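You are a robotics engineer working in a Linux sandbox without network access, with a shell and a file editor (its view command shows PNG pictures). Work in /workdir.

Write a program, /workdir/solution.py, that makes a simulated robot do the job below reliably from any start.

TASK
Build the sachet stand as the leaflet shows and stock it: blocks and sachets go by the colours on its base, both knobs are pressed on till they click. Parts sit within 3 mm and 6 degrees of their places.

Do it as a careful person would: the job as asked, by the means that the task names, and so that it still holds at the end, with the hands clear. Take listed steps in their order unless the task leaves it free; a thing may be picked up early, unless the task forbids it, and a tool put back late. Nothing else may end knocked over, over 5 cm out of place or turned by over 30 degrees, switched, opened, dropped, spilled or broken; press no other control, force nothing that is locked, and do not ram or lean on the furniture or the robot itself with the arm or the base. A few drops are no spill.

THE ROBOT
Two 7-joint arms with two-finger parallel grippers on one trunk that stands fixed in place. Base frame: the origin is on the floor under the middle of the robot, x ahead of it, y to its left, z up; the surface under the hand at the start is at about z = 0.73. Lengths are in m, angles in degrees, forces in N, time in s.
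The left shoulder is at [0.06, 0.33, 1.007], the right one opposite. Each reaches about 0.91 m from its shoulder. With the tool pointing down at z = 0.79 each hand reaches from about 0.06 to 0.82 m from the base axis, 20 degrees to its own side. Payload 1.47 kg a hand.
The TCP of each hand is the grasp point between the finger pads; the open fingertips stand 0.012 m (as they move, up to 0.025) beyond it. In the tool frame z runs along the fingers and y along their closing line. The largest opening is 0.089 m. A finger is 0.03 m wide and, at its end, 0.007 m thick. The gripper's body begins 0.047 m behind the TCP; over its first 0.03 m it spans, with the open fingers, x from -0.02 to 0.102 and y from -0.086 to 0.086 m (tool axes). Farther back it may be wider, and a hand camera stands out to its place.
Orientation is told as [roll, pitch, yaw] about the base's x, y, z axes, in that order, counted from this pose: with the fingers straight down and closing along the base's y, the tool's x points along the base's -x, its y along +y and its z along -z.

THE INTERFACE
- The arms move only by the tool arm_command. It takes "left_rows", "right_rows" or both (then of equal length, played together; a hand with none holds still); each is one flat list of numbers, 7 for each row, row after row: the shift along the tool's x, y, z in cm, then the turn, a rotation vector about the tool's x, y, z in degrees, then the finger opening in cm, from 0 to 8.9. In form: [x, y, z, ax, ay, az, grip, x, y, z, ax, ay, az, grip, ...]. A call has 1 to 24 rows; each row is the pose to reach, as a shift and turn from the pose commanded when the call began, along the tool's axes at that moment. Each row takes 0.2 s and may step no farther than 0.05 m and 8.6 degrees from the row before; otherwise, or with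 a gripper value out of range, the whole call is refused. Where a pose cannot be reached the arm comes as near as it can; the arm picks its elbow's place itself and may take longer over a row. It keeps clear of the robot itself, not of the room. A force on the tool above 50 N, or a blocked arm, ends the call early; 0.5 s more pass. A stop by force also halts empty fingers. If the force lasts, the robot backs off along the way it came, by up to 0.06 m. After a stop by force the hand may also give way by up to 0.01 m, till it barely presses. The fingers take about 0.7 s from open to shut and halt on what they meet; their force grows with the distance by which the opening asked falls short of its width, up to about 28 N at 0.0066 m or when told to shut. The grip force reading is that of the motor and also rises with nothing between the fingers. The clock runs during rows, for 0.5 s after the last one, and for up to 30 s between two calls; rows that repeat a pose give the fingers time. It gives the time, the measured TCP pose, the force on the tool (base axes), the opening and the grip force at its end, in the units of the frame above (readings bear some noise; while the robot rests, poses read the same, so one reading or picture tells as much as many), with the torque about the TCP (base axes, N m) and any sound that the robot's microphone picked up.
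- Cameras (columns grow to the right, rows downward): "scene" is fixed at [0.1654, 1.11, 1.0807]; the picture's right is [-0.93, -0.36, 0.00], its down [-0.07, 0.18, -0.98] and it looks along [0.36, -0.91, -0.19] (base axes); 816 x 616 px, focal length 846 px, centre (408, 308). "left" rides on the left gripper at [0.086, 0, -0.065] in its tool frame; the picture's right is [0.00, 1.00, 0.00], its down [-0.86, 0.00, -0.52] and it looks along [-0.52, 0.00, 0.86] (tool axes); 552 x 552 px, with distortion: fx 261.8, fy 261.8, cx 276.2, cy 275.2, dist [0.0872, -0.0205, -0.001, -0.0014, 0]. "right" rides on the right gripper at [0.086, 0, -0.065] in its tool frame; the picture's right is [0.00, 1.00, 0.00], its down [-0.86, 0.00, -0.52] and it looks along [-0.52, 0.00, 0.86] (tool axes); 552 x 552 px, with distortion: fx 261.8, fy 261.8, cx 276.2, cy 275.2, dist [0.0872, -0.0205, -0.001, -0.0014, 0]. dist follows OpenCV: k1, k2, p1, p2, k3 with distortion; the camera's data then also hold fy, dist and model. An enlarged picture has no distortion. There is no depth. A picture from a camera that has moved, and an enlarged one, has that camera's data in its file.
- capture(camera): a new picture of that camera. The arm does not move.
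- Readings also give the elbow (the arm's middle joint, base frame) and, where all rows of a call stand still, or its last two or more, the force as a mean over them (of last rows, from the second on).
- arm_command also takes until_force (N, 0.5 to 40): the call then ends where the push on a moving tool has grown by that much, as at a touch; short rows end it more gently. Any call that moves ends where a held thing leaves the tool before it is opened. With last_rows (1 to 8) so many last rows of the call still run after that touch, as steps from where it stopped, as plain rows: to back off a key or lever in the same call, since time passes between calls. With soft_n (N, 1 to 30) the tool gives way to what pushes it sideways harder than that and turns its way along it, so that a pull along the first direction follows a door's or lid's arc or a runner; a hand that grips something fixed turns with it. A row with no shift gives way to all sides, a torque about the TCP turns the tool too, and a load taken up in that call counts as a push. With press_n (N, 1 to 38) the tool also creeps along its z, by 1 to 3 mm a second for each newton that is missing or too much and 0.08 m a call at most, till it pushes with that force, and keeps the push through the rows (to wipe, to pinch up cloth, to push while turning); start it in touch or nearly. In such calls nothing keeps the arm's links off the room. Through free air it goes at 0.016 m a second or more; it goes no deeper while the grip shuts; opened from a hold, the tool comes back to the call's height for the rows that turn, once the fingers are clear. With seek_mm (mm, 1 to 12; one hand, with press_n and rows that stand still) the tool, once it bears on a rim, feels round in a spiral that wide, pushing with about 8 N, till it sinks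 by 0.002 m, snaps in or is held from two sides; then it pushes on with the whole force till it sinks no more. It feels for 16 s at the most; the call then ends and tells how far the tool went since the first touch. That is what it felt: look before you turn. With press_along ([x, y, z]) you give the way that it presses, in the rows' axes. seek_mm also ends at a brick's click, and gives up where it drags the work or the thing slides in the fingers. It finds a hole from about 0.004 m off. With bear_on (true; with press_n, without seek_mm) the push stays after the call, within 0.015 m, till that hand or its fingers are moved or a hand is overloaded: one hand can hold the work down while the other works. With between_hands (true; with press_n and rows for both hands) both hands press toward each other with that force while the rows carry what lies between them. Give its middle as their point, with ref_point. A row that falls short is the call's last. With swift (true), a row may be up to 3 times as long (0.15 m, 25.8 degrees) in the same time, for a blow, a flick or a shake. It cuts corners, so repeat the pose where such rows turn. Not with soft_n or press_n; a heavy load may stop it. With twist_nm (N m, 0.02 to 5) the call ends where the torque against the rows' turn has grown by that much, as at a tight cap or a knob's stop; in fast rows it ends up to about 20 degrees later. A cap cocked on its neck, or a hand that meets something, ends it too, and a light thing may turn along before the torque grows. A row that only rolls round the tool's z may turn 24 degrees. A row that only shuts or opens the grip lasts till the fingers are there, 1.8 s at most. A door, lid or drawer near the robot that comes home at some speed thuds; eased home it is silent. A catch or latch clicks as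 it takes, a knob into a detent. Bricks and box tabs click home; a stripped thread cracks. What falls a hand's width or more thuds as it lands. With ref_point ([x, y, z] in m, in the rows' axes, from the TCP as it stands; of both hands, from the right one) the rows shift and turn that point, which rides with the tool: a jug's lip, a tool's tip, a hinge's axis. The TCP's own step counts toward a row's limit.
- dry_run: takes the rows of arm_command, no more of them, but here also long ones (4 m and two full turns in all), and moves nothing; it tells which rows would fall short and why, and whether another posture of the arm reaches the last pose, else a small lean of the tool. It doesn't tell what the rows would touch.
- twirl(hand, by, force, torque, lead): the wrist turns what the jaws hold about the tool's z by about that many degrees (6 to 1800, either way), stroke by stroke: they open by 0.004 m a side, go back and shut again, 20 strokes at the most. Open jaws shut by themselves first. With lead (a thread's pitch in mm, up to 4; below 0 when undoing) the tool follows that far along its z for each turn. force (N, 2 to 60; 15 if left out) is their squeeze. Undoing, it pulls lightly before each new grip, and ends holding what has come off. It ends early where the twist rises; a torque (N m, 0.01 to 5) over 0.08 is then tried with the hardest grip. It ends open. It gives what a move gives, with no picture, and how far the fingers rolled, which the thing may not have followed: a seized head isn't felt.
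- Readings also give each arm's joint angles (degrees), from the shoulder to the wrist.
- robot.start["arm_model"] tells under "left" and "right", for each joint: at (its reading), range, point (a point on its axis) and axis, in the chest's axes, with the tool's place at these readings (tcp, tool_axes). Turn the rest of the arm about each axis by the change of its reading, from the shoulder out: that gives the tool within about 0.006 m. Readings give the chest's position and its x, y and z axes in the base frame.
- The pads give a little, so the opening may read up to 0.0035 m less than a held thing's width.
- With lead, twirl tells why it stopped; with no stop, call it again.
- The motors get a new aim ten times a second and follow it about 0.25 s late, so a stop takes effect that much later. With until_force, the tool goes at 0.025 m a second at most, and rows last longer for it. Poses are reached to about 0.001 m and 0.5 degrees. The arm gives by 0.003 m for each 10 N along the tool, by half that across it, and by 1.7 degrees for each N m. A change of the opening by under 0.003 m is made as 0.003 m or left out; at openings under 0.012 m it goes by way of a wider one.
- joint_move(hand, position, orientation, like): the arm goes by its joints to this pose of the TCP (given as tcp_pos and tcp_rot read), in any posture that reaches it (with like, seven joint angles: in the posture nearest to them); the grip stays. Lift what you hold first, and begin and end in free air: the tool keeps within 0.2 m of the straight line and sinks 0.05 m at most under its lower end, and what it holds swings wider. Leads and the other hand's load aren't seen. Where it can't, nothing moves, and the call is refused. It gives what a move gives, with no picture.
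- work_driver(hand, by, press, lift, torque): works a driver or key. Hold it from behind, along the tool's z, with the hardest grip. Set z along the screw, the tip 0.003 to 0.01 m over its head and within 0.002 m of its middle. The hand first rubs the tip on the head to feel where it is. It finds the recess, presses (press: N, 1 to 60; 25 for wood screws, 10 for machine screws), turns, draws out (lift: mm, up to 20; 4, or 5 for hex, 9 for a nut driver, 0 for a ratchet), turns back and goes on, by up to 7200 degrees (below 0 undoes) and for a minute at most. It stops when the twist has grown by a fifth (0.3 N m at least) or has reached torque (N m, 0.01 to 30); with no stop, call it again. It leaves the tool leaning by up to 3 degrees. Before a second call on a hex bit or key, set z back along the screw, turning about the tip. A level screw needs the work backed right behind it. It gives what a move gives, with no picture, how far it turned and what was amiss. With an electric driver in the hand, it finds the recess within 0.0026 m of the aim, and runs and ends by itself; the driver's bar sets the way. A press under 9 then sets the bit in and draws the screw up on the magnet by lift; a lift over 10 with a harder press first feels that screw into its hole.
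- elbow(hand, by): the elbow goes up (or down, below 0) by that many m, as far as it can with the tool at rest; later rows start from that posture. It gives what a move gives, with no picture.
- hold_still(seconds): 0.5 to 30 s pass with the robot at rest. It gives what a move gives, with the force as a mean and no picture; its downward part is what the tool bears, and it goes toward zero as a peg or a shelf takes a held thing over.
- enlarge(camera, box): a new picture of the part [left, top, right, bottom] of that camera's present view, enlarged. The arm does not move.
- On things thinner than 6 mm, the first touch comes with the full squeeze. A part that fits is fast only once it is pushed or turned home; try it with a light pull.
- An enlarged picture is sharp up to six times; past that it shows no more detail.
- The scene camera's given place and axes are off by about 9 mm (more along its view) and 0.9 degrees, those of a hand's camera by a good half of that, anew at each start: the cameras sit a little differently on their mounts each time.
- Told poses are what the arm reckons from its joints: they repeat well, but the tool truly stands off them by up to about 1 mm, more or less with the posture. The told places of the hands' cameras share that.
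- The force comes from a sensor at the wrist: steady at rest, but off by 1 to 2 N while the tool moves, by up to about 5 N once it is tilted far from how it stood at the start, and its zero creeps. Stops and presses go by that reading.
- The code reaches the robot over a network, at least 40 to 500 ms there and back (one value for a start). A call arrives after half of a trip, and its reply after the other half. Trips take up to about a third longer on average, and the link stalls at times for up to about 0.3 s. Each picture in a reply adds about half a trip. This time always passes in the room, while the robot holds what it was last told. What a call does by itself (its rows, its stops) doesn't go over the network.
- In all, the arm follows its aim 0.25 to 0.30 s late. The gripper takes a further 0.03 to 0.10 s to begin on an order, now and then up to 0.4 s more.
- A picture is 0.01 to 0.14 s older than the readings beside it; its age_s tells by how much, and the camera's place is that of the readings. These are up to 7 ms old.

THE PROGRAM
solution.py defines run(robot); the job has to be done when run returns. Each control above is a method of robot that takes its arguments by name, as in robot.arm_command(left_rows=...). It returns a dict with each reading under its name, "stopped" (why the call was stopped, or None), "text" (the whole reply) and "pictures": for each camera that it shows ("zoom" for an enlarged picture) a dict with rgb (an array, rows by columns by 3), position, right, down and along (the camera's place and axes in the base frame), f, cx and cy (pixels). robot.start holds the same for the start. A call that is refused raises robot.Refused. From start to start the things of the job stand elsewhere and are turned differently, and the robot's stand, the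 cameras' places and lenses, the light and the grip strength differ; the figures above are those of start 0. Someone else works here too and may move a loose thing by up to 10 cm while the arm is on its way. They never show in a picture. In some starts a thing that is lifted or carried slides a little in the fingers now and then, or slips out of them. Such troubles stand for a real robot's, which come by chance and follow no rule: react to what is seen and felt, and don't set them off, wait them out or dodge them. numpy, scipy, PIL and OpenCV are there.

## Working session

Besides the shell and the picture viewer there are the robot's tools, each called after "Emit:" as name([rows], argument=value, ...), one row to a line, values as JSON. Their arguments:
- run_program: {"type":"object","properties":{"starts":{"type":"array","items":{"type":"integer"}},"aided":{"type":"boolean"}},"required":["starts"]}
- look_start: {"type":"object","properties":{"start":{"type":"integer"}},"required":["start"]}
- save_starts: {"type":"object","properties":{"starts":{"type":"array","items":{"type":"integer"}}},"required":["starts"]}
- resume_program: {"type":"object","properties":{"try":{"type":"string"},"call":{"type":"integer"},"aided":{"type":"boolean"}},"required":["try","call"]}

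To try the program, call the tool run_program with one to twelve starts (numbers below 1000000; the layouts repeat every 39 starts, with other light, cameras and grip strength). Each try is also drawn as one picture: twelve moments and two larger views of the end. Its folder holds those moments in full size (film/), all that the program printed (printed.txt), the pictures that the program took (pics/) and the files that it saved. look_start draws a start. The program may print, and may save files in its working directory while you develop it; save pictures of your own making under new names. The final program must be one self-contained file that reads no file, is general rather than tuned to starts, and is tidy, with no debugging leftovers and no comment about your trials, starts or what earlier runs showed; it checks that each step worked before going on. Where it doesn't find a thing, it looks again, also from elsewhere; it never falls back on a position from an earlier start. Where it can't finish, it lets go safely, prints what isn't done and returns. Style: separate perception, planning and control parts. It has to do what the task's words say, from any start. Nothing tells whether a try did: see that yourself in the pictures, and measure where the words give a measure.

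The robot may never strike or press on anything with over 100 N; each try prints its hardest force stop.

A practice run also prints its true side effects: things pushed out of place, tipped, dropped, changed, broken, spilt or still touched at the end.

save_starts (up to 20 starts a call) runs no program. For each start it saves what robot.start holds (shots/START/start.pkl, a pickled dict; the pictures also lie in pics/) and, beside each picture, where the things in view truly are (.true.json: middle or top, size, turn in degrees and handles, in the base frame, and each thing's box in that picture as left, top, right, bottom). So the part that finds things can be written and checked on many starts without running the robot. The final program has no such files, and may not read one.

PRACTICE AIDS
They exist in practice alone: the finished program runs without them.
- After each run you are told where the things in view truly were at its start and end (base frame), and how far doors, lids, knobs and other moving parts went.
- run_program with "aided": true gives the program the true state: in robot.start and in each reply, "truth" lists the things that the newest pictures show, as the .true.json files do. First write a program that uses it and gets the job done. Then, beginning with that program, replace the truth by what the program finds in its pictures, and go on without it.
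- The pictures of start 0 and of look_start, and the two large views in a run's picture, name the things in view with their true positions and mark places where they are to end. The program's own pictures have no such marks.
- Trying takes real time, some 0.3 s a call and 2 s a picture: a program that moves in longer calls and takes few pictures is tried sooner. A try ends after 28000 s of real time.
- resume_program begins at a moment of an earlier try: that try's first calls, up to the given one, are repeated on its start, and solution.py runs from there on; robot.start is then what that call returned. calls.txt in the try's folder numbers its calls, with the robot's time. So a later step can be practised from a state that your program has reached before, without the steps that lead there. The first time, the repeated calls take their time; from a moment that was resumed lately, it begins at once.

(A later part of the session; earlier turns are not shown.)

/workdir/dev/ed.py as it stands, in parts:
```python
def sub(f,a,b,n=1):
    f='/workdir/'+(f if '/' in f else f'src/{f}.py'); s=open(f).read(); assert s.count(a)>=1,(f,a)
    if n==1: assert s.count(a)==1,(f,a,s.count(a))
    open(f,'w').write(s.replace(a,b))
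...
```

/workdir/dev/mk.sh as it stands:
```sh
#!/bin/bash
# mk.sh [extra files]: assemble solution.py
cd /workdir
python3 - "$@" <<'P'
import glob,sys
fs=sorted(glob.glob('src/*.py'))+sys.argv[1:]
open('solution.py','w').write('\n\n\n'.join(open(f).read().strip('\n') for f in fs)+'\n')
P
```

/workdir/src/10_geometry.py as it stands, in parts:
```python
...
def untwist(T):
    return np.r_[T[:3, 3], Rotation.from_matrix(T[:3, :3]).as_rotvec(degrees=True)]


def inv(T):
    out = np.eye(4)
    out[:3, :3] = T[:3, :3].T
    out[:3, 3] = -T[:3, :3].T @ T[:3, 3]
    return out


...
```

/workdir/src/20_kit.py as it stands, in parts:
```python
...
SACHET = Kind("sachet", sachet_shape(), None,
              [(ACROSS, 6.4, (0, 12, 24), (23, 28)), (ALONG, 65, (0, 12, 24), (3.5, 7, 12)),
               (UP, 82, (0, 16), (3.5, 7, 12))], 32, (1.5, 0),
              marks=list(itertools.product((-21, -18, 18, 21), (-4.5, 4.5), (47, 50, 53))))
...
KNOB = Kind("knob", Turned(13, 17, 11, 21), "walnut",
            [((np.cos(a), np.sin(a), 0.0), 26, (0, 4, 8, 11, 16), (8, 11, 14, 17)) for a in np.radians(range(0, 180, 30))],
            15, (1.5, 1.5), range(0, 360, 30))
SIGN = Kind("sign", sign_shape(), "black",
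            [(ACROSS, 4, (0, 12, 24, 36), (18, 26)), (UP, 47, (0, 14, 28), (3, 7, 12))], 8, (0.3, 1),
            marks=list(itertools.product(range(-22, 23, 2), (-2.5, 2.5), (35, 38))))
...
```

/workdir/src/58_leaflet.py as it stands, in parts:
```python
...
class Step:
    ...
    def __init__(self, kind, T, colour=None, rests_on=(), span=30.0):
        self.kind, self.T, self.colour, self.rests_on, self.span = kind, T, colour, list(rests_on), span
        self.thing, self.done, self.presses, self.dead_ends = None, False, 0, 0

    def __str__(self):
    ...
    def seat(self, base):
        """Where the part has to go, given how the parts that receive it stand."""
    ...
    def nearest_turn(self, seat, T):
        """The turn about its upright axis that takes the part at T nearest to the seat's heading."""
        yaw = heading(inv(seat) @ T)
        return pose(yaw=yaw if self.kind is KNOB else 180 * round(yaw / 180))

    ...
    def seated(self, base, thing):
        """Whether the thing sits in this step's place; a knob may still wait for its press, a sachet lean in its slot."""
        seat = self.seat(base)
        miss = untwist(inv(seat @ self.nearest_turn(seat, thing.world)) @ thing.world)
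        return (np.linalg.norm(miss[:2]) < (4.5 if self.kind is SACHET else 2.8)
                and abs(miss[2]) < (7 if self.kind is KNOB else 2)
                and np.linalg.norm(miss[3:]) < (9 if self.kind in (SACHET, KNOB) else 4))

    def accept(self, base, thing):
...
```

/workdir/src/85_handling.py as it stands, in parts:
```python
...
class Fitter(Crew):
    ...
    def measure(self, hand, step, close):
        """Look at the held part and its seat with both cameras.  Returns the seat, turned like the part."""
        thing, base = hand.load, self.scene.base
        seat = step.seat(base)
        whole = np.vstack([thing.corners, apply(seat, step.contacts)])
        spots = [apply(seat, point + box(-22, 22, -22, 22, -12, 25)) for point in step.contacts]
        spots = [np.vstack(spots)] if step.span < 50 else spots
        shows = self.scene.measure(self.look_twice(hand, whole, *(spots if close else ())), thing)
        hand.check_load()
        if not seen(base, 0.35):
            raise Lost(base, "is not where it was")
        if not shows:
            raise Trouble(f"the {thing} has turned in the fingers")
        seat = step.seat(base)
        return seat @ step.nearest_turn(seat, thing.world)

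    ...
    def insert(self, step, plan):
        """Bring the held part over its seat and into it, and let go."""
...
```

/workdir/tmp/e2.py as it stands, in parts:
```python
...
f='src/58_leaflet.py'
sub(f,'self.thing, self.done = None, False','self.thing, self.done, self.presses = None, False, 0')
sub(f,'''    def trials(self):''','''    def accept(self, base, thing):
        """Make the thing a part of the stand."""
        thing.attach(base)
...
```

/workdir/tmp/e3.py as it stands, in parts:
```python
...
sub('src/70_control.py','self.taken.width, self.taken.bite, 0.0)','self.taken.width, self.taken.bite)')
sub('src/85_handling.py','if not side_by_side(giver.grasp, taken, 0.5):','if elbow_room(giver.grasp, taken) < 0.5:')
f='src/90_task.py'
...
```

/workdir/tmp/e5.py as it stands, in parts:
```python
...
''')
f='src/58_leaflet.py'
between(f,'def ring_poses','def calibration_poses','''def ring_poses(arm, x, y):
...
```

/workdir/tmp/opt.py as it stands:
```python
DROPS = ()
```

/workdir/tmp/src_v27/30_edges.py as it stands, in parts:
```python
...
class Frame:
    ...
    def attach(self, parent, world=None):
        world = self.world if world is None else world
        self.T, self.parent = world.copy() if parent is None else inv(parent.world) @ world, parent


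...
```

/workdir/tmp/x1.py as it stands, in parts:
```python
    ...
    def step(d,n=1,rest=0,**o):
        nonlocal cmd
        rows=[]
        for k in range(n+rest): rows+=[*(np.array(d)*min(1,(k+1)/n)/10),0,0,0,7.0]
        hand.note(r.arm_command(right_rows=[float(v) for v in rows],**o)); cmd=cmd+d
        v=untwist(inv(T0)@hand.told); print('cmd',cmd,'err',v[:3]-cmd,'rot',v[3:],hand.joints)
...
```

```bash
cd /workdir; cat dev/dbg.py; cat dev/ed.py; cat dev/log.sh; cat dev/res.sh; ls dev; ls runs/031_start36
```

```text
import pickle, time as _time, traceback, io, os
np.set_printoptions(suppress=True, linewidth=200, precision=2)
import builtins
_print, _said = builtins.print, []
def print(*a, **k):
    if SPY is None: return _print(*a, **k)
    line = ' '.join(str(v) for v in a); _said.append(line)
    with open('log.txt', 'a') as f: f.write(line + '\n')
_KIT = {k.name: k for k in (BASE, PLATE_RACK, SACHET_RACK, BLOCK, SACHET, BOARD, RAIL, BAR, KNOB, SIGN)}
class _Spy:
    truth = None
    def __init__(s, robot): s.r, s.n, s.start, s.Refused, s.t, s.wait = robot, 0, robot.start, robot.Refused, 0, 0
    def __getattr__(s, name):
        def call(**kw):
            t = _time.time()
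            try: r = getattr(s.r, name)(**kw)
            except s.Refused as e: print('REFUSED', name, e); raise
            s.truth = r.get('truth') or s.truth; s.n += 1; s.wait += _time.time() - t; s.t = r.get('time', s.t)
            for k, p in r.get('pictures', {}).items(): p['file'] = '%03d_%s' % (s.n, k)
            odd = {k: v for k, v in r.items() if not k.startswith(('left_', 'right_', 'chest', 'text', 'pictures', 'time', 'stopped', 'truth')) and 'allow' not in k}
            if name in ('arm_command', 'joint_move') and (odd or r.get('stopped') or 'until_force' in kw):
                side = kw.get('hand') or ('left' if 'left_rows' in kw else 'right')
                print('   #%d %.0fs %s' % (s.n, s.t, side[0]), 1000 * np.array(r[side + '_tcp_pos']), 'F', r[side + '_wrist_force'], 'w', r[side + '_grip_width'], (r.get('stopped') or '').replace('stopped in row', 'STOP').replace('the force on the tool changed', '')[:(8 if 'was asked' in (r.get('stopped') or '') else 90)], str(odd)[:200] if odd else '')
            return r
        return call
class _P(pickle.Pickler):
    def persistent_id(s, o):
        if isinstance(o, Kind): return ('kind', o.name)
        if isinstance(o, Shape):
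            for k in _KIT.values():
                if k.shape is o: return ('shape', k.name)
            if hasattr(o, 'args'): return ('grip', o.args)
        if isinstance(o, Grasp) and 0: pass
        if isinstance(o, _Spy): return ('robot', 0)
        if isinstance(o, type) and o.__module__ == View.__module__: return ('class', o.__name__)
class _U(pickle.Unpickler):
    robot = None
    def persistent_load(s, i):
        return {'kind': lambda n: _KIT[n], 'shape': lambda n: _KIT[n].shape, 'grip': lambda a: gripper_shape(*a), 'robot': lambda n: s.robot, 'class': lambda n: globals()[n]}[i[0]](i[1])
_gs = gripper_shape
def gripper_shape(*a, **k):
    s = _gs(*a, **k)
    if not k: s.args = a
    return s
_vi = View.__init__
def _view_init(s, picture, *a, **k):
    _vi(s, picture, *a, **k); s.file = picture.get('file')
View.__init__ = _view_init
View.__getstate__ = lambda s: {k: v for k, v in s.__dict__.items() if k not in ('rgb', 'tone', 'layers')}
Hand.__getstate__ = lambda s: {k: v for k, v in s.__dict__.items() if k != 'readings'}
def _dump(name, o):
    with open(name, 'wb') as f: _P(f).dump(o)
def _load(name, robot=None):
    u = _U(open(name, 'rb')); u.robot = robot; return u.load()
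def _views(views, folder):
    calls = [int(l.split()[0]) for l in open(folder + '/calls.txt') if l.split()[-1] in ('enlarge', 'capture')]
    files = dict(zip(calls[::-1], sorted((f for f in os.listdir(folder + '/pics') if f.endswith('png')), key=lambda f: -int(f.split('_')[0]))))
    for v in views:
        v.rgb = np.ascontiguousarray(cv2.imread(f'{folder}/pics/' + files[int(v.file.split('_')[0])])[..., ::-1]); v.tone = cv2.GaussianBlur(np.log(v.rgb.astype(np.float32) + 14), (0, 0), 0.8)
SPY = None
def _p(T): return '(%.1f %.1f %.1f | %.1f %.1f %.1f)' % tuple(untwist(T))
def HOLD0(thing): return next(h.taken.pinch for h in BUILDER.hands if h.load is thing)
def _trace_scene(name):
    f = getattr(Scene, name)
    def g(s, views, *a, **k):
        if SPY is None: return f(s, views, *a, **k)
        if name == 'locate' and a[0].kind is SACHET_RACK: return f(s, views, *a, **k)
        tag = 'fit_%03d_%s' % (SPY.n, name); os.makedirs('fits', exist_ok=True)
        _dump(f'fits/{tag}.pkl', (s, views, a, k)); t = _time.time()
        if name == 'recover': pickle.dump(SPY.truth, open(f'fits/truth_{SPY.n:03d}.pkl', 'wb'))
        r = f(s, views, *a, **k)
        print('  ', tag, '%.1fs' % (_time.time() - t), ' '.join('%s:%d/%.2f' % (str(b).replace(' ', '_'), b.seen, b.support) for b in s.things if b.sought and b.seen and name != 'recover'), r if name != 'identify' else (a, r and _p(r.T))[1])
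        if name == 'gauge': print('      hold', _p(inv(HOLD0(a[0])) @ a[0].parent.T), 'drift', _p(a[0].parent.parent.T))
        if name == 'recover' and SPY.truth: print('      truth', [(t['name'], np.round(1000 * np.array(t['centre']), 1).tolist(), {k: v for k, v in t.items() if k not in ('name', 'centre', 'box', 'size')}) for t in SPY.truth if 'centre' in t and np.linalg.norm(1000 * np.array(t['centre']) - a[0].middle) < 25], 'middle', a[0].middle)
        if name in ('locate', 'inspect', 'recover'): th = a[name == 'inspect']; print('      at', _p(th.world), 'in parent', _p(th.T) if th.parent else '')
        if name == 'calibrate': print('      mounts', [_p(m.T) for m in dict.fromkeys(v.mount for v in views)], 'base', _p(s.base.T), 'play', np.abs([untwist(v.drift.T) for v in views]).max(0))
        return r
    setattr(Scene, name, g)
for _n in ('identify', 'calibrate', 'locate', 'measure', 'inspect', 'recover', 'gauge'): _trace_scene(_n)
_measure = Builder.measure
def _m(s, hand, step, *a, **k):
    seat = _measure(s, hand, step, *a, **k)
    print('      miss', _p(inv(seat) @ hand.load.world), 'hold', _p(inv(hand.taken.pinch) @ hand.hold.T), 'drift', _p(hand.drift.T), _p(hand.partner.drift.T), 'base', _p(s.scene.base.T)); return seat
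Builder.measure = _m
_lower = Builder.lower
def _l(s, hand, seat, *a):
    h = _lower(s, hand, seat, *a); print('      low', _p(inv(seat) @ hand.load.world)); return h
Builder.lower = _l
def _g(g): return 'w%d bite %.0f at (%.0f %.0f %.0f) z(%.2f %.2f %.2f)' % (g.width, g.bite, *g.T[:3, 3], *g.T[:3, 2])
_adv = Builder.advance
LAST = 99
def _a(s, step):
    if s.steps.index(step) > LAST: raise Stuck('enough')
    step.n = getattr(step, 'n', 0) + 1
    if step.n > 24: raise Stuck('too long')
    _dump('state_%03d.pkl' % SPY.n, s); s._t = _time.time(); s._step = step; _adv(s, step)
Builder.advance = _a
_pick = Builder.pick
def _pk(s, thing, p):
    print('== #%d %.0fs' % (SPY.n, SPY.t), thing, p.hand.side, 'tilt %d' % round(180 - lean(p.sites[0].T @ p.grasp.T)), _g(p.grasp), 'open %.0f cost %.1f sites %d (%.1fs)' % (p.sites[0].fingers(p.grasp)[1], p.cost, len(p.sites), _time.time() - s._t))
    _pick(s, thing, p); k = s.steps.index(s._step)
    if k in DROPS and k not in _dropped and s._step.takes(thing): _dropped.add(k); _drop(s, p.hand, k)
Builder.pick = _pk
DROPS, _dropped = (), set()
def _drop(s, hand, k):
    """practice only: let the part fall on its way"""
    r = np.random.default_rng(int(1e4 * abs(s.scene.base.T[0, 3])) % 100000 + k)
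    room = Room(s.scene.without(hand.load))
    p = next(plans([hand], [hand.grasp], seats(room, s._step.kind, s._step.seat(s.scene.base)), limit=40), None)
    path = p and s.way(hand, hover(hand, p.sites[0]))
    if not path: return
    poses = [hand.aim]
    for T in path: poses += line(poses[-1], T, 35)
    n = min(len(poses), int(r.integers(2, 7)))
    hand.move(*poses[1:n])
    rows = []
    for T in (poses[n:n + 2] + [poses[-1]] * 2)[:2]:
        v = untwist(inv(hand.aim) @ T); rows += [*(v[:3] / 10), *v[3:], min(88.8, hand.width + 30) / 10]
    print('   DROP at', _p(hand.load.world))
    hand.note(hand.robot.arm_command(**{hand.side + '_rows': [float(v) for v in rows]})); hand.aim = hand.T
    hand.opening = min(88.8, hand.width)
    raise Lost(hand.let_go(), 'was dropped for practice')
def _note(name, text):
    f = getattr(Builder, name)
    def g(s, *a):
        print('-- #%d %.0fs' % (SPY.n, SPY.t), name, text(*a), '(%.1fs)' % (_time.time() - s._t)); return f(s, *a)
    setattr(Builder, name, g)
_note('insert', lambda step, p: '%s tilt %d open/drop %s cost %.1f' % (p.hand.side, round(180 - lean(p.sites[0].T @ p.grasp.T)), p.sites[0].fingers(p.grasp)[1:], p.cost))
_note('hand_over', lambda h, g, T: '%s gives %s, taken %s at %s' % (h.side, _g(h.grasp), _g(g), _p(T)))
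_note('set_down', lambda p: _p(p.sites[0].T))
_note('put_away', lambda h: h.side)
_note('search', lambda t: '%s from %s' % (t, t.middle))
_grip = Hand.grip
def _gr(s, opening):
    _grip(s, opening)
    if SPY and not opening: print('   #%d shut w %.1f f %s F' % (SPY.n, s.width, s.read('grasp_force')), s.read('wrist_force'))
Hand.grip = _gr
_init = Builder.__init__
def _bi(s, robot):
    global BUILDER
    BUILDER = s; _init(s, robot)
Builder.__init__ = _bi
BUILDER = None
_run = run
def run(robot):
    global SPY, BUILDER
    SPY = _Spy(robot); t = _time.time()
    try:
        if RESUME:
            BUILDER = b = _load(RESUME, SPY); _dropped.update(range(sum(s.done for s in b.steps) + (not REDROP))); SPY.n = int(RESUME[-7:-4]); readings = dict(robot.start)
            for h in b.hands: h.readings = readings
            if 'left_tcp_pos' not in readings: b.hands[0].note(robot.hold_still(seconds=0.5)); SPY.n += 1
            b.build(); b.stand_clear()
        else: _run(SPY)
    except Exception:
        [print(l) for l in traceback.format_exc().splitlines()]
        if BUILDER: _dump('state_%03d.pkl' % SPY.n, BUILDER)
    print('END calls', SPY.n, 'sim', SPY.t, 'real %.0f waiting %.0f' % (_time.time() - t, SPY.wait))
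    _print('; '.join(l[:110] for l in _said if not l.startswith((' ', '==', '--', 'fitted', 'Traceback')))[-900:], '| fitted', sum(l.startswith('fitted') for l in _said))
RESUME, REDROP = None, False
def sub(f,a,b,n=1):
    f='/workdir/'+(f if '/' in f else f'src/{f}.py'); s=open(f).read(); assert s.count(a)>=1,(f,a)
    if n==1: assert s.count(a)==1,(f,a,s.count(a))
    open(f,'w').write(s.replace(a,b))
def between(f,a,b,new):
    """replace from a (inclusive) up to b (exclusive; None: to the end)"""
    f='/workdir/'+(f if '/' in f else f'src/{f}.py'); s=open(f).read(); assert s.count(a)==1,(f,a,s.count(a)); i=s.index(a); j=len(s) if b is None else s.index(b,i+1)
    open(f,'w').write(s[:i]+new+s[j:])
#!/bin/bash
# compact view of a run's prints: log.sh RUN[_startS] [from] [to]
f=$(ls -d /workdir/runs/$1*/ | head -1)log.txt
sed -e 's/stopped in row \([0-9]*\) ([a-z]* hand): the force on the tool chang.*/STOP \1/' -e 's/ err \[[^]]*\]//' -e 's/ T \[[^]]*\]//' -e 's/ in parent $//' -e 's/^   *//' $f | awk -v a=${2:-0} -v b=${3:-99999} '{ if (match($0,/(#|fit_)[0-9]+/)) {s=substr($0,RSTART,RLENGTH); gsub(/[^0-9]/,"",s); n=s+0} if (n>=a && n<=b) print }' | cut -c1-220
#!/bin/bash
# res.sh RUN CALL [startS] [extra python]: build solution.py for resuming
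cd /workdir; d=$(ls -d runs/$(printf %03d $1)_*${3:-}); echo "RESUME='/workdir/$d/state_$(printf %03d $2).pkl'" > tmp/res.py; echo "${4:-}" >> tmp/res.py; dev/mk.sh dev/dbg.py tmp/res.py; basename $d
ba.py
cl.py
dbg.py
dist.sh
e1.py
e2.py
e3.py
e4.py
e5.py
e6.py
e7.py
ed.py
edges.py
explib.py
log.sh
mk.sh
mont.py
ortho0.py
pecks.sh
pics.py
rec.py
res.sh
rp.py
st.py
t1.py
t10.py
t11.py
t12.py
t13.py
t14.py
t15.py
t2.py
t3.py
t4.py
t5.py
t6.py
t7.py
t8.py
t9.py
tools.py
calls.txt
film
film.png
fits
log.txt
pics
printed.txt
solution.py
state_032.pkl
state_040.pkl
state_056.pkl
state_063.pkl
state_081.pkl
state_088.pkl
state_103.pkl
state_112.pkl
state_127.pkl
state_134.pkl
state_149.pkl
state_156.pkl
state_171.pkl
state_178.pkl
state_194.pkl
state_201.pkl
state_216.pkl
state_223.pkl
state_238.pkl
state_245.pkl
state_260.pkl
state_269.pkl
state_284.pkl
state_291.pkl
state_309.pkl
state_317.pkl
state_335.pkl
state_346.pkl
state_363.pkl
state_381.pkl
state_390.pkl
state_424.pkl
state_434.pkl
state_451.pkl
state_459.pkl
state_466.pkl
state_482.pkl
state_490.pkl
state_499.pkl
state_515.pkl
state_536.pkl
```

```bash
cd /workdir; for s in 26 27 28 29 30 31 32 33 34 35 36 37; do echo "--- $s"; awk '/fitted: knob/{n++} n>=2' runs/031_start$s/log.txt | grep -E "^==|^--|miss|low |  at \(|does not|#[0-9]+ [0-9]+s [lr] " | cut -c1-150 | tail -n +1 | awk 'NR<=40' | grep -vE "shut" | tail -9; done
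```

```text
--- 26
   #463 796s l [639.6 234.8 784. ] F [0.6, 0.9, 0.9] w 0.022  
   #465 799s l [639.5 235.4 803.9] F [1.0, 0.9, 0.8] w 0.004  
-- #465 799s insert left tilt 10 open/drop (16, 0) cost 1.0 (0.0s)
      miss (-1.4 0.4 32.9 | 1.0 0.2 -0.0) hold (0.2 -1.4 -0.7 | 0.8 -0.2 0.3) drift (-1.5 0.1 0.6 | 0.2 -0.1 0.0) (1.1 -0.6 -0.3 | 0.0 0.1 0.1) base (
   #471 811s l [652.5  45.7 936.1] F [1.0, 0.8, 0.9] w 0.004  
      miss (1.0 -1.5 12.4 | -0.3 0.3 -0.0) hold (0.4 -1.3 -0.8 | 0.0 -0.1 0.2) drift (-1.2 0.4 0.5 | 0.3 -0.2 0.1) (0.8 -0.8 -0.3 | 0.0 0.2 0.1) base 
   #476 817s l [654.9  45.6 924.2] F [-0.4, 1.3, 5.1] w 0.004  
      low (0.8 1.0 0.5 | -0.2 0.0 -0.1)
      at (654.3 41.2 874.8 | -0.3 0.1 -100.0) in parent (-1.1 -0.4 144.8 | -0.3 0.3 -180.0)
--- 27
   #467 961s l [638.4 235.2 785.3] F [0.5, 0.1, -0.2] w 0.0218  
   #469 965s l [638.6 234.7 804.8] F [0.4, 0.1, -0.6] w 0.0039  
-- #469 965s insert left tilt 15 open/drop (16, 0) cost 1.0 (0.0s)
      miss (-1.0 1.0 33.1 | 0.4 0.1 -0.0) hold (-1.8 -0.9 -0.2 | 0.1 0.2 0.5) drift (0.4 0.2 -0.4 | 0.1 0.0 -0.0) (-0.8 -0.1 -0.3 | 0.0 0.0 0.1) base 
   #474 974s l [679.9  77.  937.5] F [0.1, 0.4, -0.1] w 0.0039  
      miss (0.2 0.0 12.5 | -0.2 0.4 -0.2) hold (-1.4 -0.8 -0.1 | 0.0 -0.0 0.6) drift (0.4 0.4 -0.3 | 0.2 -0.0 -0.0) (-0.9 -0.1 -0.4 | 0.0 0.1 0.1) bas
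   #479 982s l [679.3  76.6 925.4] F [-0.1, 0.3, 0.4] w 0.0039 STOP 16  
      low (1.1 -0.3 0.5 | 0.1 -0.1 0.3)
      at (680.0 70.8 874.8 | -0.3 -0.1 -88.1) in parent (-0.9 0.5 144.8 | -0.4 0.2 -179.6)
--- 28
   #482 900s r [661.1 -11.1 925.7] F [-0.4, -0.1, 0.0] w 0.0216  
   #484 903s r [661.3 -11.7 945.6] F [-0.3, 0.0, -0.5] w 0.004  
-- #484 903s insert right tilt 25 open/drop (16, 0) cost 1.0 (0.0s)
      miss (0.6 0.0 34.0 | -0.4 0.2 0.9) hold (0.0 -0.1 -1.5 | 0.5 0.2 -0.7) drift (-0.2 -0.3 0.0 | -0.0 0.0 -0.0) (-0.8 0.3 -1.1 | -0.1 0.1 -0.0) bas
   #489 911s r [656.6  -9.1 937.1] F [-0.2, 0.0, 0.1] w 0.004  
      miss (-0.2 -0.4 11.9 | -0.1 -0.6 0.1) hold (0.1 -0.3 -1.4 | 0.6 -0.0 -0.7) drift (-0.1 -0.3 0.3 | -0.1 -0.1 -0.0) (-1.2 0.2 -1.2 | -0.1 0.2 -0.0
   #494 920s r [656.5  -9.8 925.2] F [0.4, -0.3, 4.2] w 0.004  
      low (-0.1 -0.2 0.2 | 0.1 0.1 0.2)
      at (657.6 3.1 874.8 | 0.1 0.1 -97.2) in parent (0.1 1.3 144.8 | -0.2 0.0 179.9)
--- 29
   #515 833s r [571.2 -49.  919.3] F [0.7, -0.6, -0.6] w 0.0216  
   #517 836s r [571.5 -49.1 939.4] F [0.6, -0.4, -0.3] w 0.004  
-- #517 836s insert right tilt 0 open/drop (16, 0) cost 0.2 (0.0s)
      miss (-0.4 0.7 33.9 | 0.3 -0.3 0.0) hold (-1.7 -0.4 -1.0 | 0.1 0.4 -0.3) drift (0.3 -0.4 0.3 | 0.0 0.0 -0.0) (-1.1 0.5 -1.1 | 0.0 0.2 -0.1) base
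   #522 841s r [568.7 -48.5 931.4] F [1.0, -0.3, -0.2] w 0.004  
      miss (0.2 0.5 12.6 | 0.2 0.3 -0.0) hold (-1.6 -0.4 -1.0 | 0.2 0.4 -0.3) drift (0.2 -0.8 0.4 | -0.0 -0.0 -0.0) (-1.5 0.6 -1.0 | 0.1 0.2 -0.1) bas
   #527 847s r [569.6 -48.2 919.4] F [1.2, -0.4, 0.2] w 0.004 STOP 16  
      low (0.8 -0.7 0.6 | -0.2 -0.2 -0.0)
      at (568.8 -50.2 875.1 | 0.1 -0.1 90.0) in parent (0.4 0.8 145.1 | 0.0 -0.2 0.0)
--- 30
   #544 901s l [539.4 134.7 783.6] F [0.1, -0.5, 0.3] w 0.0218  
   #546 904s l [539.1 135.2 803.3] F [0.2, -0.6, -0.3] w 0.0039  
-- #546 904s insert left tilt 10 open/drop (16, 0) cost 0.4 (0.0s)
      miss (-0.7 1.6 33.4 | 1.2 0.4 0.1) hold (0.0 -0.8 -0.8 | 0.5 -0.3 0.5) drift (-0.6 -0.4 -0.2 | 0.2 0.0 -0.0) (0.2 -0.2 -0.9 | -0.0 0.1 0.1) base
   #551 914s l [577.5 -43.8 935.2] F [-0.2, -0.5, -0.3] w 0.0039  
      miss (0.4 -0.3 12.1 | 0.1 -0.1 0.2) hold (0.2 -0.8 -0.9 | 0.4 -0.3 0.5) drift (-0.6 -0.2 0.1 | 0.3 -0.0 -0.0) (0.0 -0.3 -0.8 | -0.1 0.1 0.2) bas
   #556 923s l [577.9 -44.3 923.6] F [0.5, -0.7, 0.7] w 0.0039 STOP 16  
      low (0.9 0.1 0.4 | 0.1 -0.0 0.1)
      at (579.6 -49.1 874.9 | -0.1 -0.0 -81.3) in parent (-0.9 0.7 144.9 | -0.2 0.1 -179.7)
--- 31
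   #434 660s l [527.7 135.  783.1] F [0.7, 0.1, -0.3] w 0.0221  
   #436 663s l [528.1 135.4 804.2] F [-0.1, 0.1, -0.6] w 0.0039  
-- #436 663s insert left tilt 10 open/drop (16, 0) cost 0.3 (0.1s)
      miss (0.9 0.2 15.2 | -0.1 -0.3 -0.2) hold (-3.6 -0.7 18.1 | 0.1 0.2 0.3) drift (0.3 -0.0 -0.6 | 0.1 -0.0 0.0) (-0.6 0.1 -0.6 | -0.0 0.1 0.0) bas
   #441 673s l [557.5 -29.  953.9] F [0.6, -0.2, -0.5] w 0.0039  
      miss (1.8 -0.7 12.6 | -0.4 -0.2 -0.4) hold (-2.4 -0.6 18.2 | -0.3 -0.0 0.4) drift (0.2 0.2 -0.6 | 0.2 0.0 0.0) (-0.7 -0.1 -0.6 | -0.0 0.1 0.1) b
   #446 678s l [557.9 -28.3 941.7] F [0.8, 0.0, 0.3] w 0.0039 STOP 16  
      low (0.8 0.3 0.3 | 0.0 0.1 0.2)
      at (556.7 -45.1 875.0 | -0.0 -0.3 -96.2) in parent (-1.4 0.7 145.0 | 0.3 0.3 180.0)
--- 32
-- #459 846s insert left tilt 0 open/drop (16, 0) cost 0.4 (0.0s)
      miss (1.3 1.0 33.8 | 0.4 0.1 -0.4) hold (0.3 -0.2 -1.3 | 0.3 0.2 0.7) drift (-0.1 -0.3 -0.2 | 0.1 -0.1 -0.1) (-0.4 0.1 -1.0 | 0.1 -0.1 0.0) base
   #464 856s l [597.5  -3.4 932.1] F [0.1, -0.2, 0.2] w 0.0041  
      miss (0.0 -0.6 12.3 | -0.2 0.3 -0.3) hold (0.5 -0.1 -1.1 | 0.1 -0.2 0.7) drift (-0.1 -0.3 -0.2 | 0.2 -0.1 -0.0) (-0.5 0.1 -1.0 | 0.0 -0.1 -0.0) 
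   #469 863s l [597.3  -3.1 928.2] F [-0.1, -0.2, 1.3] w 0.0041 STOP 9 ( 
      low (-0.0 -0.7 8.4 | -0.0 -0.1 -0.3)
   #470 867s l [598.4  -3.2 920.4] F [-0.1, -0.2, 1.3] w 0.0041 STOP 13  
      low (0.0 -0.1 0.6 | -0.0 0.0 0.2)
      at (599.0 -3.0 874.5 | 0.4 -0.4 -81.1) in parent (-0.3 -0.5 144.5 | -0.0 -0.7 -179.6)
--- 33
-- #480 741s insert left tilt 0 open/drop (16, 0) cost 0.3 (0.0s)
      miss (-0.5 1.0 34.1 | 0.3 -0.1 -0.4) hold (-0.1 -1.0 -0.6 | 0.1 0.2 0.3) drift (-0.9 -0.2 -0.5 | 0.1 0.0 -0.0) (0.2 -0.2 -1.0 | -0.0 0.0 0.1) ba
   #486 752s l [611.8  48.7 933.1] F [0.5, 0.1, -0.6] w 0.0038  
      miss (-0.1 0.1 12.6 | 0.1 0.4 0.1) hold (0.1 -1.0 -0.8 | 0.1 0.1 0.4) drift (-1.0 -0.3 -0.3 | 0.2 0.0 -0.0) (0.2 -0.3 -1.1 | -0.1 0.1 0.1) base 
   #491 757s l [610.8  48.1 929. ] F [0.7, 0.0, 0.4] w 0.0038 STOP 9 ( 
      low (0.8 -1.1 8.5 | -0.2 0.1 0.1)
   #492 760s l [611.7  48.7 921.3] F [0.4, -0.1, 0.8] w 0.0038 STOP 13  
      low (0.1 -0.8 0.8 | -0.3 0.0 0.1)
      at (610.7 49.0 875.2 | -0.1 -0.3 -94.7) in parent (-1.3 0.5 145.2 | 0.3 0.2 179.9)
--- 34
   #440 771s l [524.7  85.6 785.8] F [0.1, 0.1, 0.0] w 0.0221  
   #442 774s l [525.3  85.4 805.3] F [0.0, 0.2, -0.2] w 0.004  
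-- #442 774s insert left tilt 15 open/drop (16, 0) cost 0.5 (0.1s)
      miss (0.8 -1.2 33.2 | 0.5 -0.2 -0.2) hold (0.6 -0.6 0.5 | 0.2 -0.1 0.4) drift (-0.0 0.8 -0.3 | 0.1 0.0 0.0) (-0.8 -0.7 -0.6 | -0.0 0.0 0.1) base
   #448 787s l [559.2 -69.  937.7] F [0.1, 0.4, -0.5] w 0.004  
      miss (0.1 -0.9 12.2 | -0.1 0.2 -0.1) hold (0.6 -0.6 0.5 | -0.0 -0.1 0.3) drift (0.2 1.1 -0.0 | 0.2 -0.1 0.1) (-1.1 -0.8 -0.4 | -0.1 0.0 0.2) bas
   #453 794s l [559.8 -69.4 925.7] F [-1.0, 0.4, 4.0] w 0.004  
      low (0.5 -0.3 0.3 | -0.0 0.1 -0.2)
      at (558.6 -89.8 875.0 | -0.2 -0.0 -93.9) in parent (-0.3 0.6 145.0 | 0.2 -0.2 179.8)
--- 35
   #483 915s l [614.  133.7 785.3] F [0.8, -0.4, -1.2] w 0.022  
   #485 919s l [613.9 133.8 804.7] F [0.3, -0.1, -1.1] w 0.004  
-- #485 919s insert left tilt 15 open/drop (16, 0) cost 0.6 (0.1s)
      miss (0.0 -0.6 33.4 | -0.6 -0.2 -0.4) hold (-0.4 -0.3 0.1 | -0.2 -0.1 0.3) drift (-0.2 0.9 -0.8 | -0.1 -0.0 -0.0) (-0.1 0.7 -1.1 | -0.1 0.1 -0.0
   #491 932s l [577.5 -24.4 936.7] F [1.0, -0.1, -1.0] w 0.004  
      miss (0.4 -0.2 12.0 | -0.2 0.0 0.1) hold (-0.2 -0.1 -0.0 | -0.3 -0.0 0.2) drift (0.1 1.0 -0.6 | -0.0 -0.1 0.0) (0.0 0.6 -1.3 | -0.1 0.2 -0.0) ba
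   #496 939s l [577.3 -25.6 925. ] F [1.2, -0.2, -0.3] w 0.004 STOP 16  
      low (-0.7 -0.0 0.3 | -0.2 -0.0 0.2)
      at (578.4 -43.4 874.9 | -0.1 -0.1 92.1) in parent (-0.5 0.1 144.9 | -0.1 0.1 0.1)
--- 36
      miss (-0.1 -0.8 33.5 | 0.9 -0.1 -0.1) hold (0.1 -0.4 -1.0 | 0.8 0.1 0.2) drift (-0.4 0.7 0.8 | 0.2 -0.1 0.0) (-0.1 -0.4 -0.6 | 0.0 0.2 0.1) base
   #505 814s l [507.8 -43.6 933.6] F [-0.3, 0.4, 0.5] w 0.0041  
      miss (-0.0 -0.3 12.4 | -0.1 0.2 -0.1) hold (0.2 -0.4 -1.4 | 0.7 0.1 0.2) drift (-0.5 0.5 1.0 | 0.2 -0.2 0.0) (-0.4 -0.6 -0.5 | -0.0 0.2 0.1) bas
   #510 820s l [507.9 -43.9 921.8] F [-0.2, 0.5, 1.2] w 0.0041 STOP 16  
      low (0.5 -0.1 0.8 | 0.1 -0.0 -0.2)
      at (512.6 -85.1 875.4 | -3.6 3.0 -83.3) in parent (-1.5 0.9 145.4 | 0.2 -6.8 179.3)
the sign does not sit right
-- #515 823s search sign from [514.32 -84.79 898.83] (0.0s)
      at (512.9 -84.7 875.3 | -2.9 2.8 -83.0) in parent 
--- 37
   #441 738s l [544.1 285.4 781.9] F [0.4, -0.5, 0.5] w 0.022  
   #443 741s l [544.  285.5 801. ] F [0.7, -0.2, 0.4] w 0.004  
-- #443 741s insert left tilt 0 open/drop (16, 0) cost 0.2 (0.1s)
      miss (2.0 0.3 33.2 | -0.7 -0.1 -0.3) hold (1.0 -0.3 0.2 | -0.7 0.0 0.0) drift (0.8 0.1 -0.3 | -0.1 0.1 -0.0) (-0.0 -0.3 -1.0 | 0.1 0.0 0.0) base
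   #449 753s l [610.2 121.  933.6] F [-0.1, -0.4, 0.9] w 0.004  
      miss (0.1 0.0 12.5 | -0.5 -0.2 -0.3) hold (1.3 -0.1 0.2 | -1.1 0.0 0.1) drift (0.5 0.2 -0.1 | -0.1 0.0 -0.0) (-0.0 -0.2 -0.9 | 0.1 0.0 0.0) base
   #454 759s l [610.3 120.7 921.5] F [-0.9, -0.1, 5.3] w 0.004  
      low (-0.4 0.1 0.4 | -0.2 0.1 0.2)
      at (609.5 121.9 874.8 | -0.2 0.2 87.7) in parent (-0.5 1.0 144.8 | 0.0 0.2 0.3)
```

```bash
cd /workdir; cat > tmp/e.py <<'E'
import sys; sys.path.insert(0,'dev')
from ed import *
sub('58_leaflet','''        self.thing, self.done, self.presses, self.dead_ends = None, False, 0, 0
''','''        self.thing, self.done = None, False
        self.releases = self.presses = self.dead_ends = 0
''')
sub('58_leaflet','''        miss = untwist(inv(seat @ self.nearest_turn(seat, thing.world)) @ thing.world)
        return (np.linalg.norm(miss[:2]) < (4.5 if self.kind is SACHET else 2.8)
                and abs(miss[2]) < (7 if self.kind is KNOB else 2)
                and np.linalg.norm(miss[3:]) < (9 if self.kind in (SACHET, KNOB) else 4))
''','''        miss = untwist(inv(seat @ self.nearest_turn(seat, thing.world)) @ thing.world)
        tilt = {SACHET: 9, KNOB: 9, SIGN: min(1.5 + self.releases, 5.5)}.get(self.kind, 4)
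        return (np.linalg.norm(miss[:2]) < (4.5 if self.kind is SACHET else 2.8)
                and abs(miss[2]) < (7 if self.kind is KNOB else 2) and np.linalg.norm(miss[3:]) < tilt)
''')
sub('85_handling','''        seat = step.seat(base)
        thing.attach(base, seat @ step.nearest_turn(seat, thing.world))
        shows''','''        seat = step.seat(base)
        step.releases += 1
        thing.attach(base, seat @ step.nearest_turn(seat, thing.world))
        shows''')
E
python3 tmp/e.py; dev/mk.sh dev/dbg.py tmp/opt.py; ./py -c "import solution" ; cat py
```

```text
#!/bin/bash
cd /workdir; PYTHONPATH=/workdir/dev:$PYTHONPATH exec python3 "$@"
```

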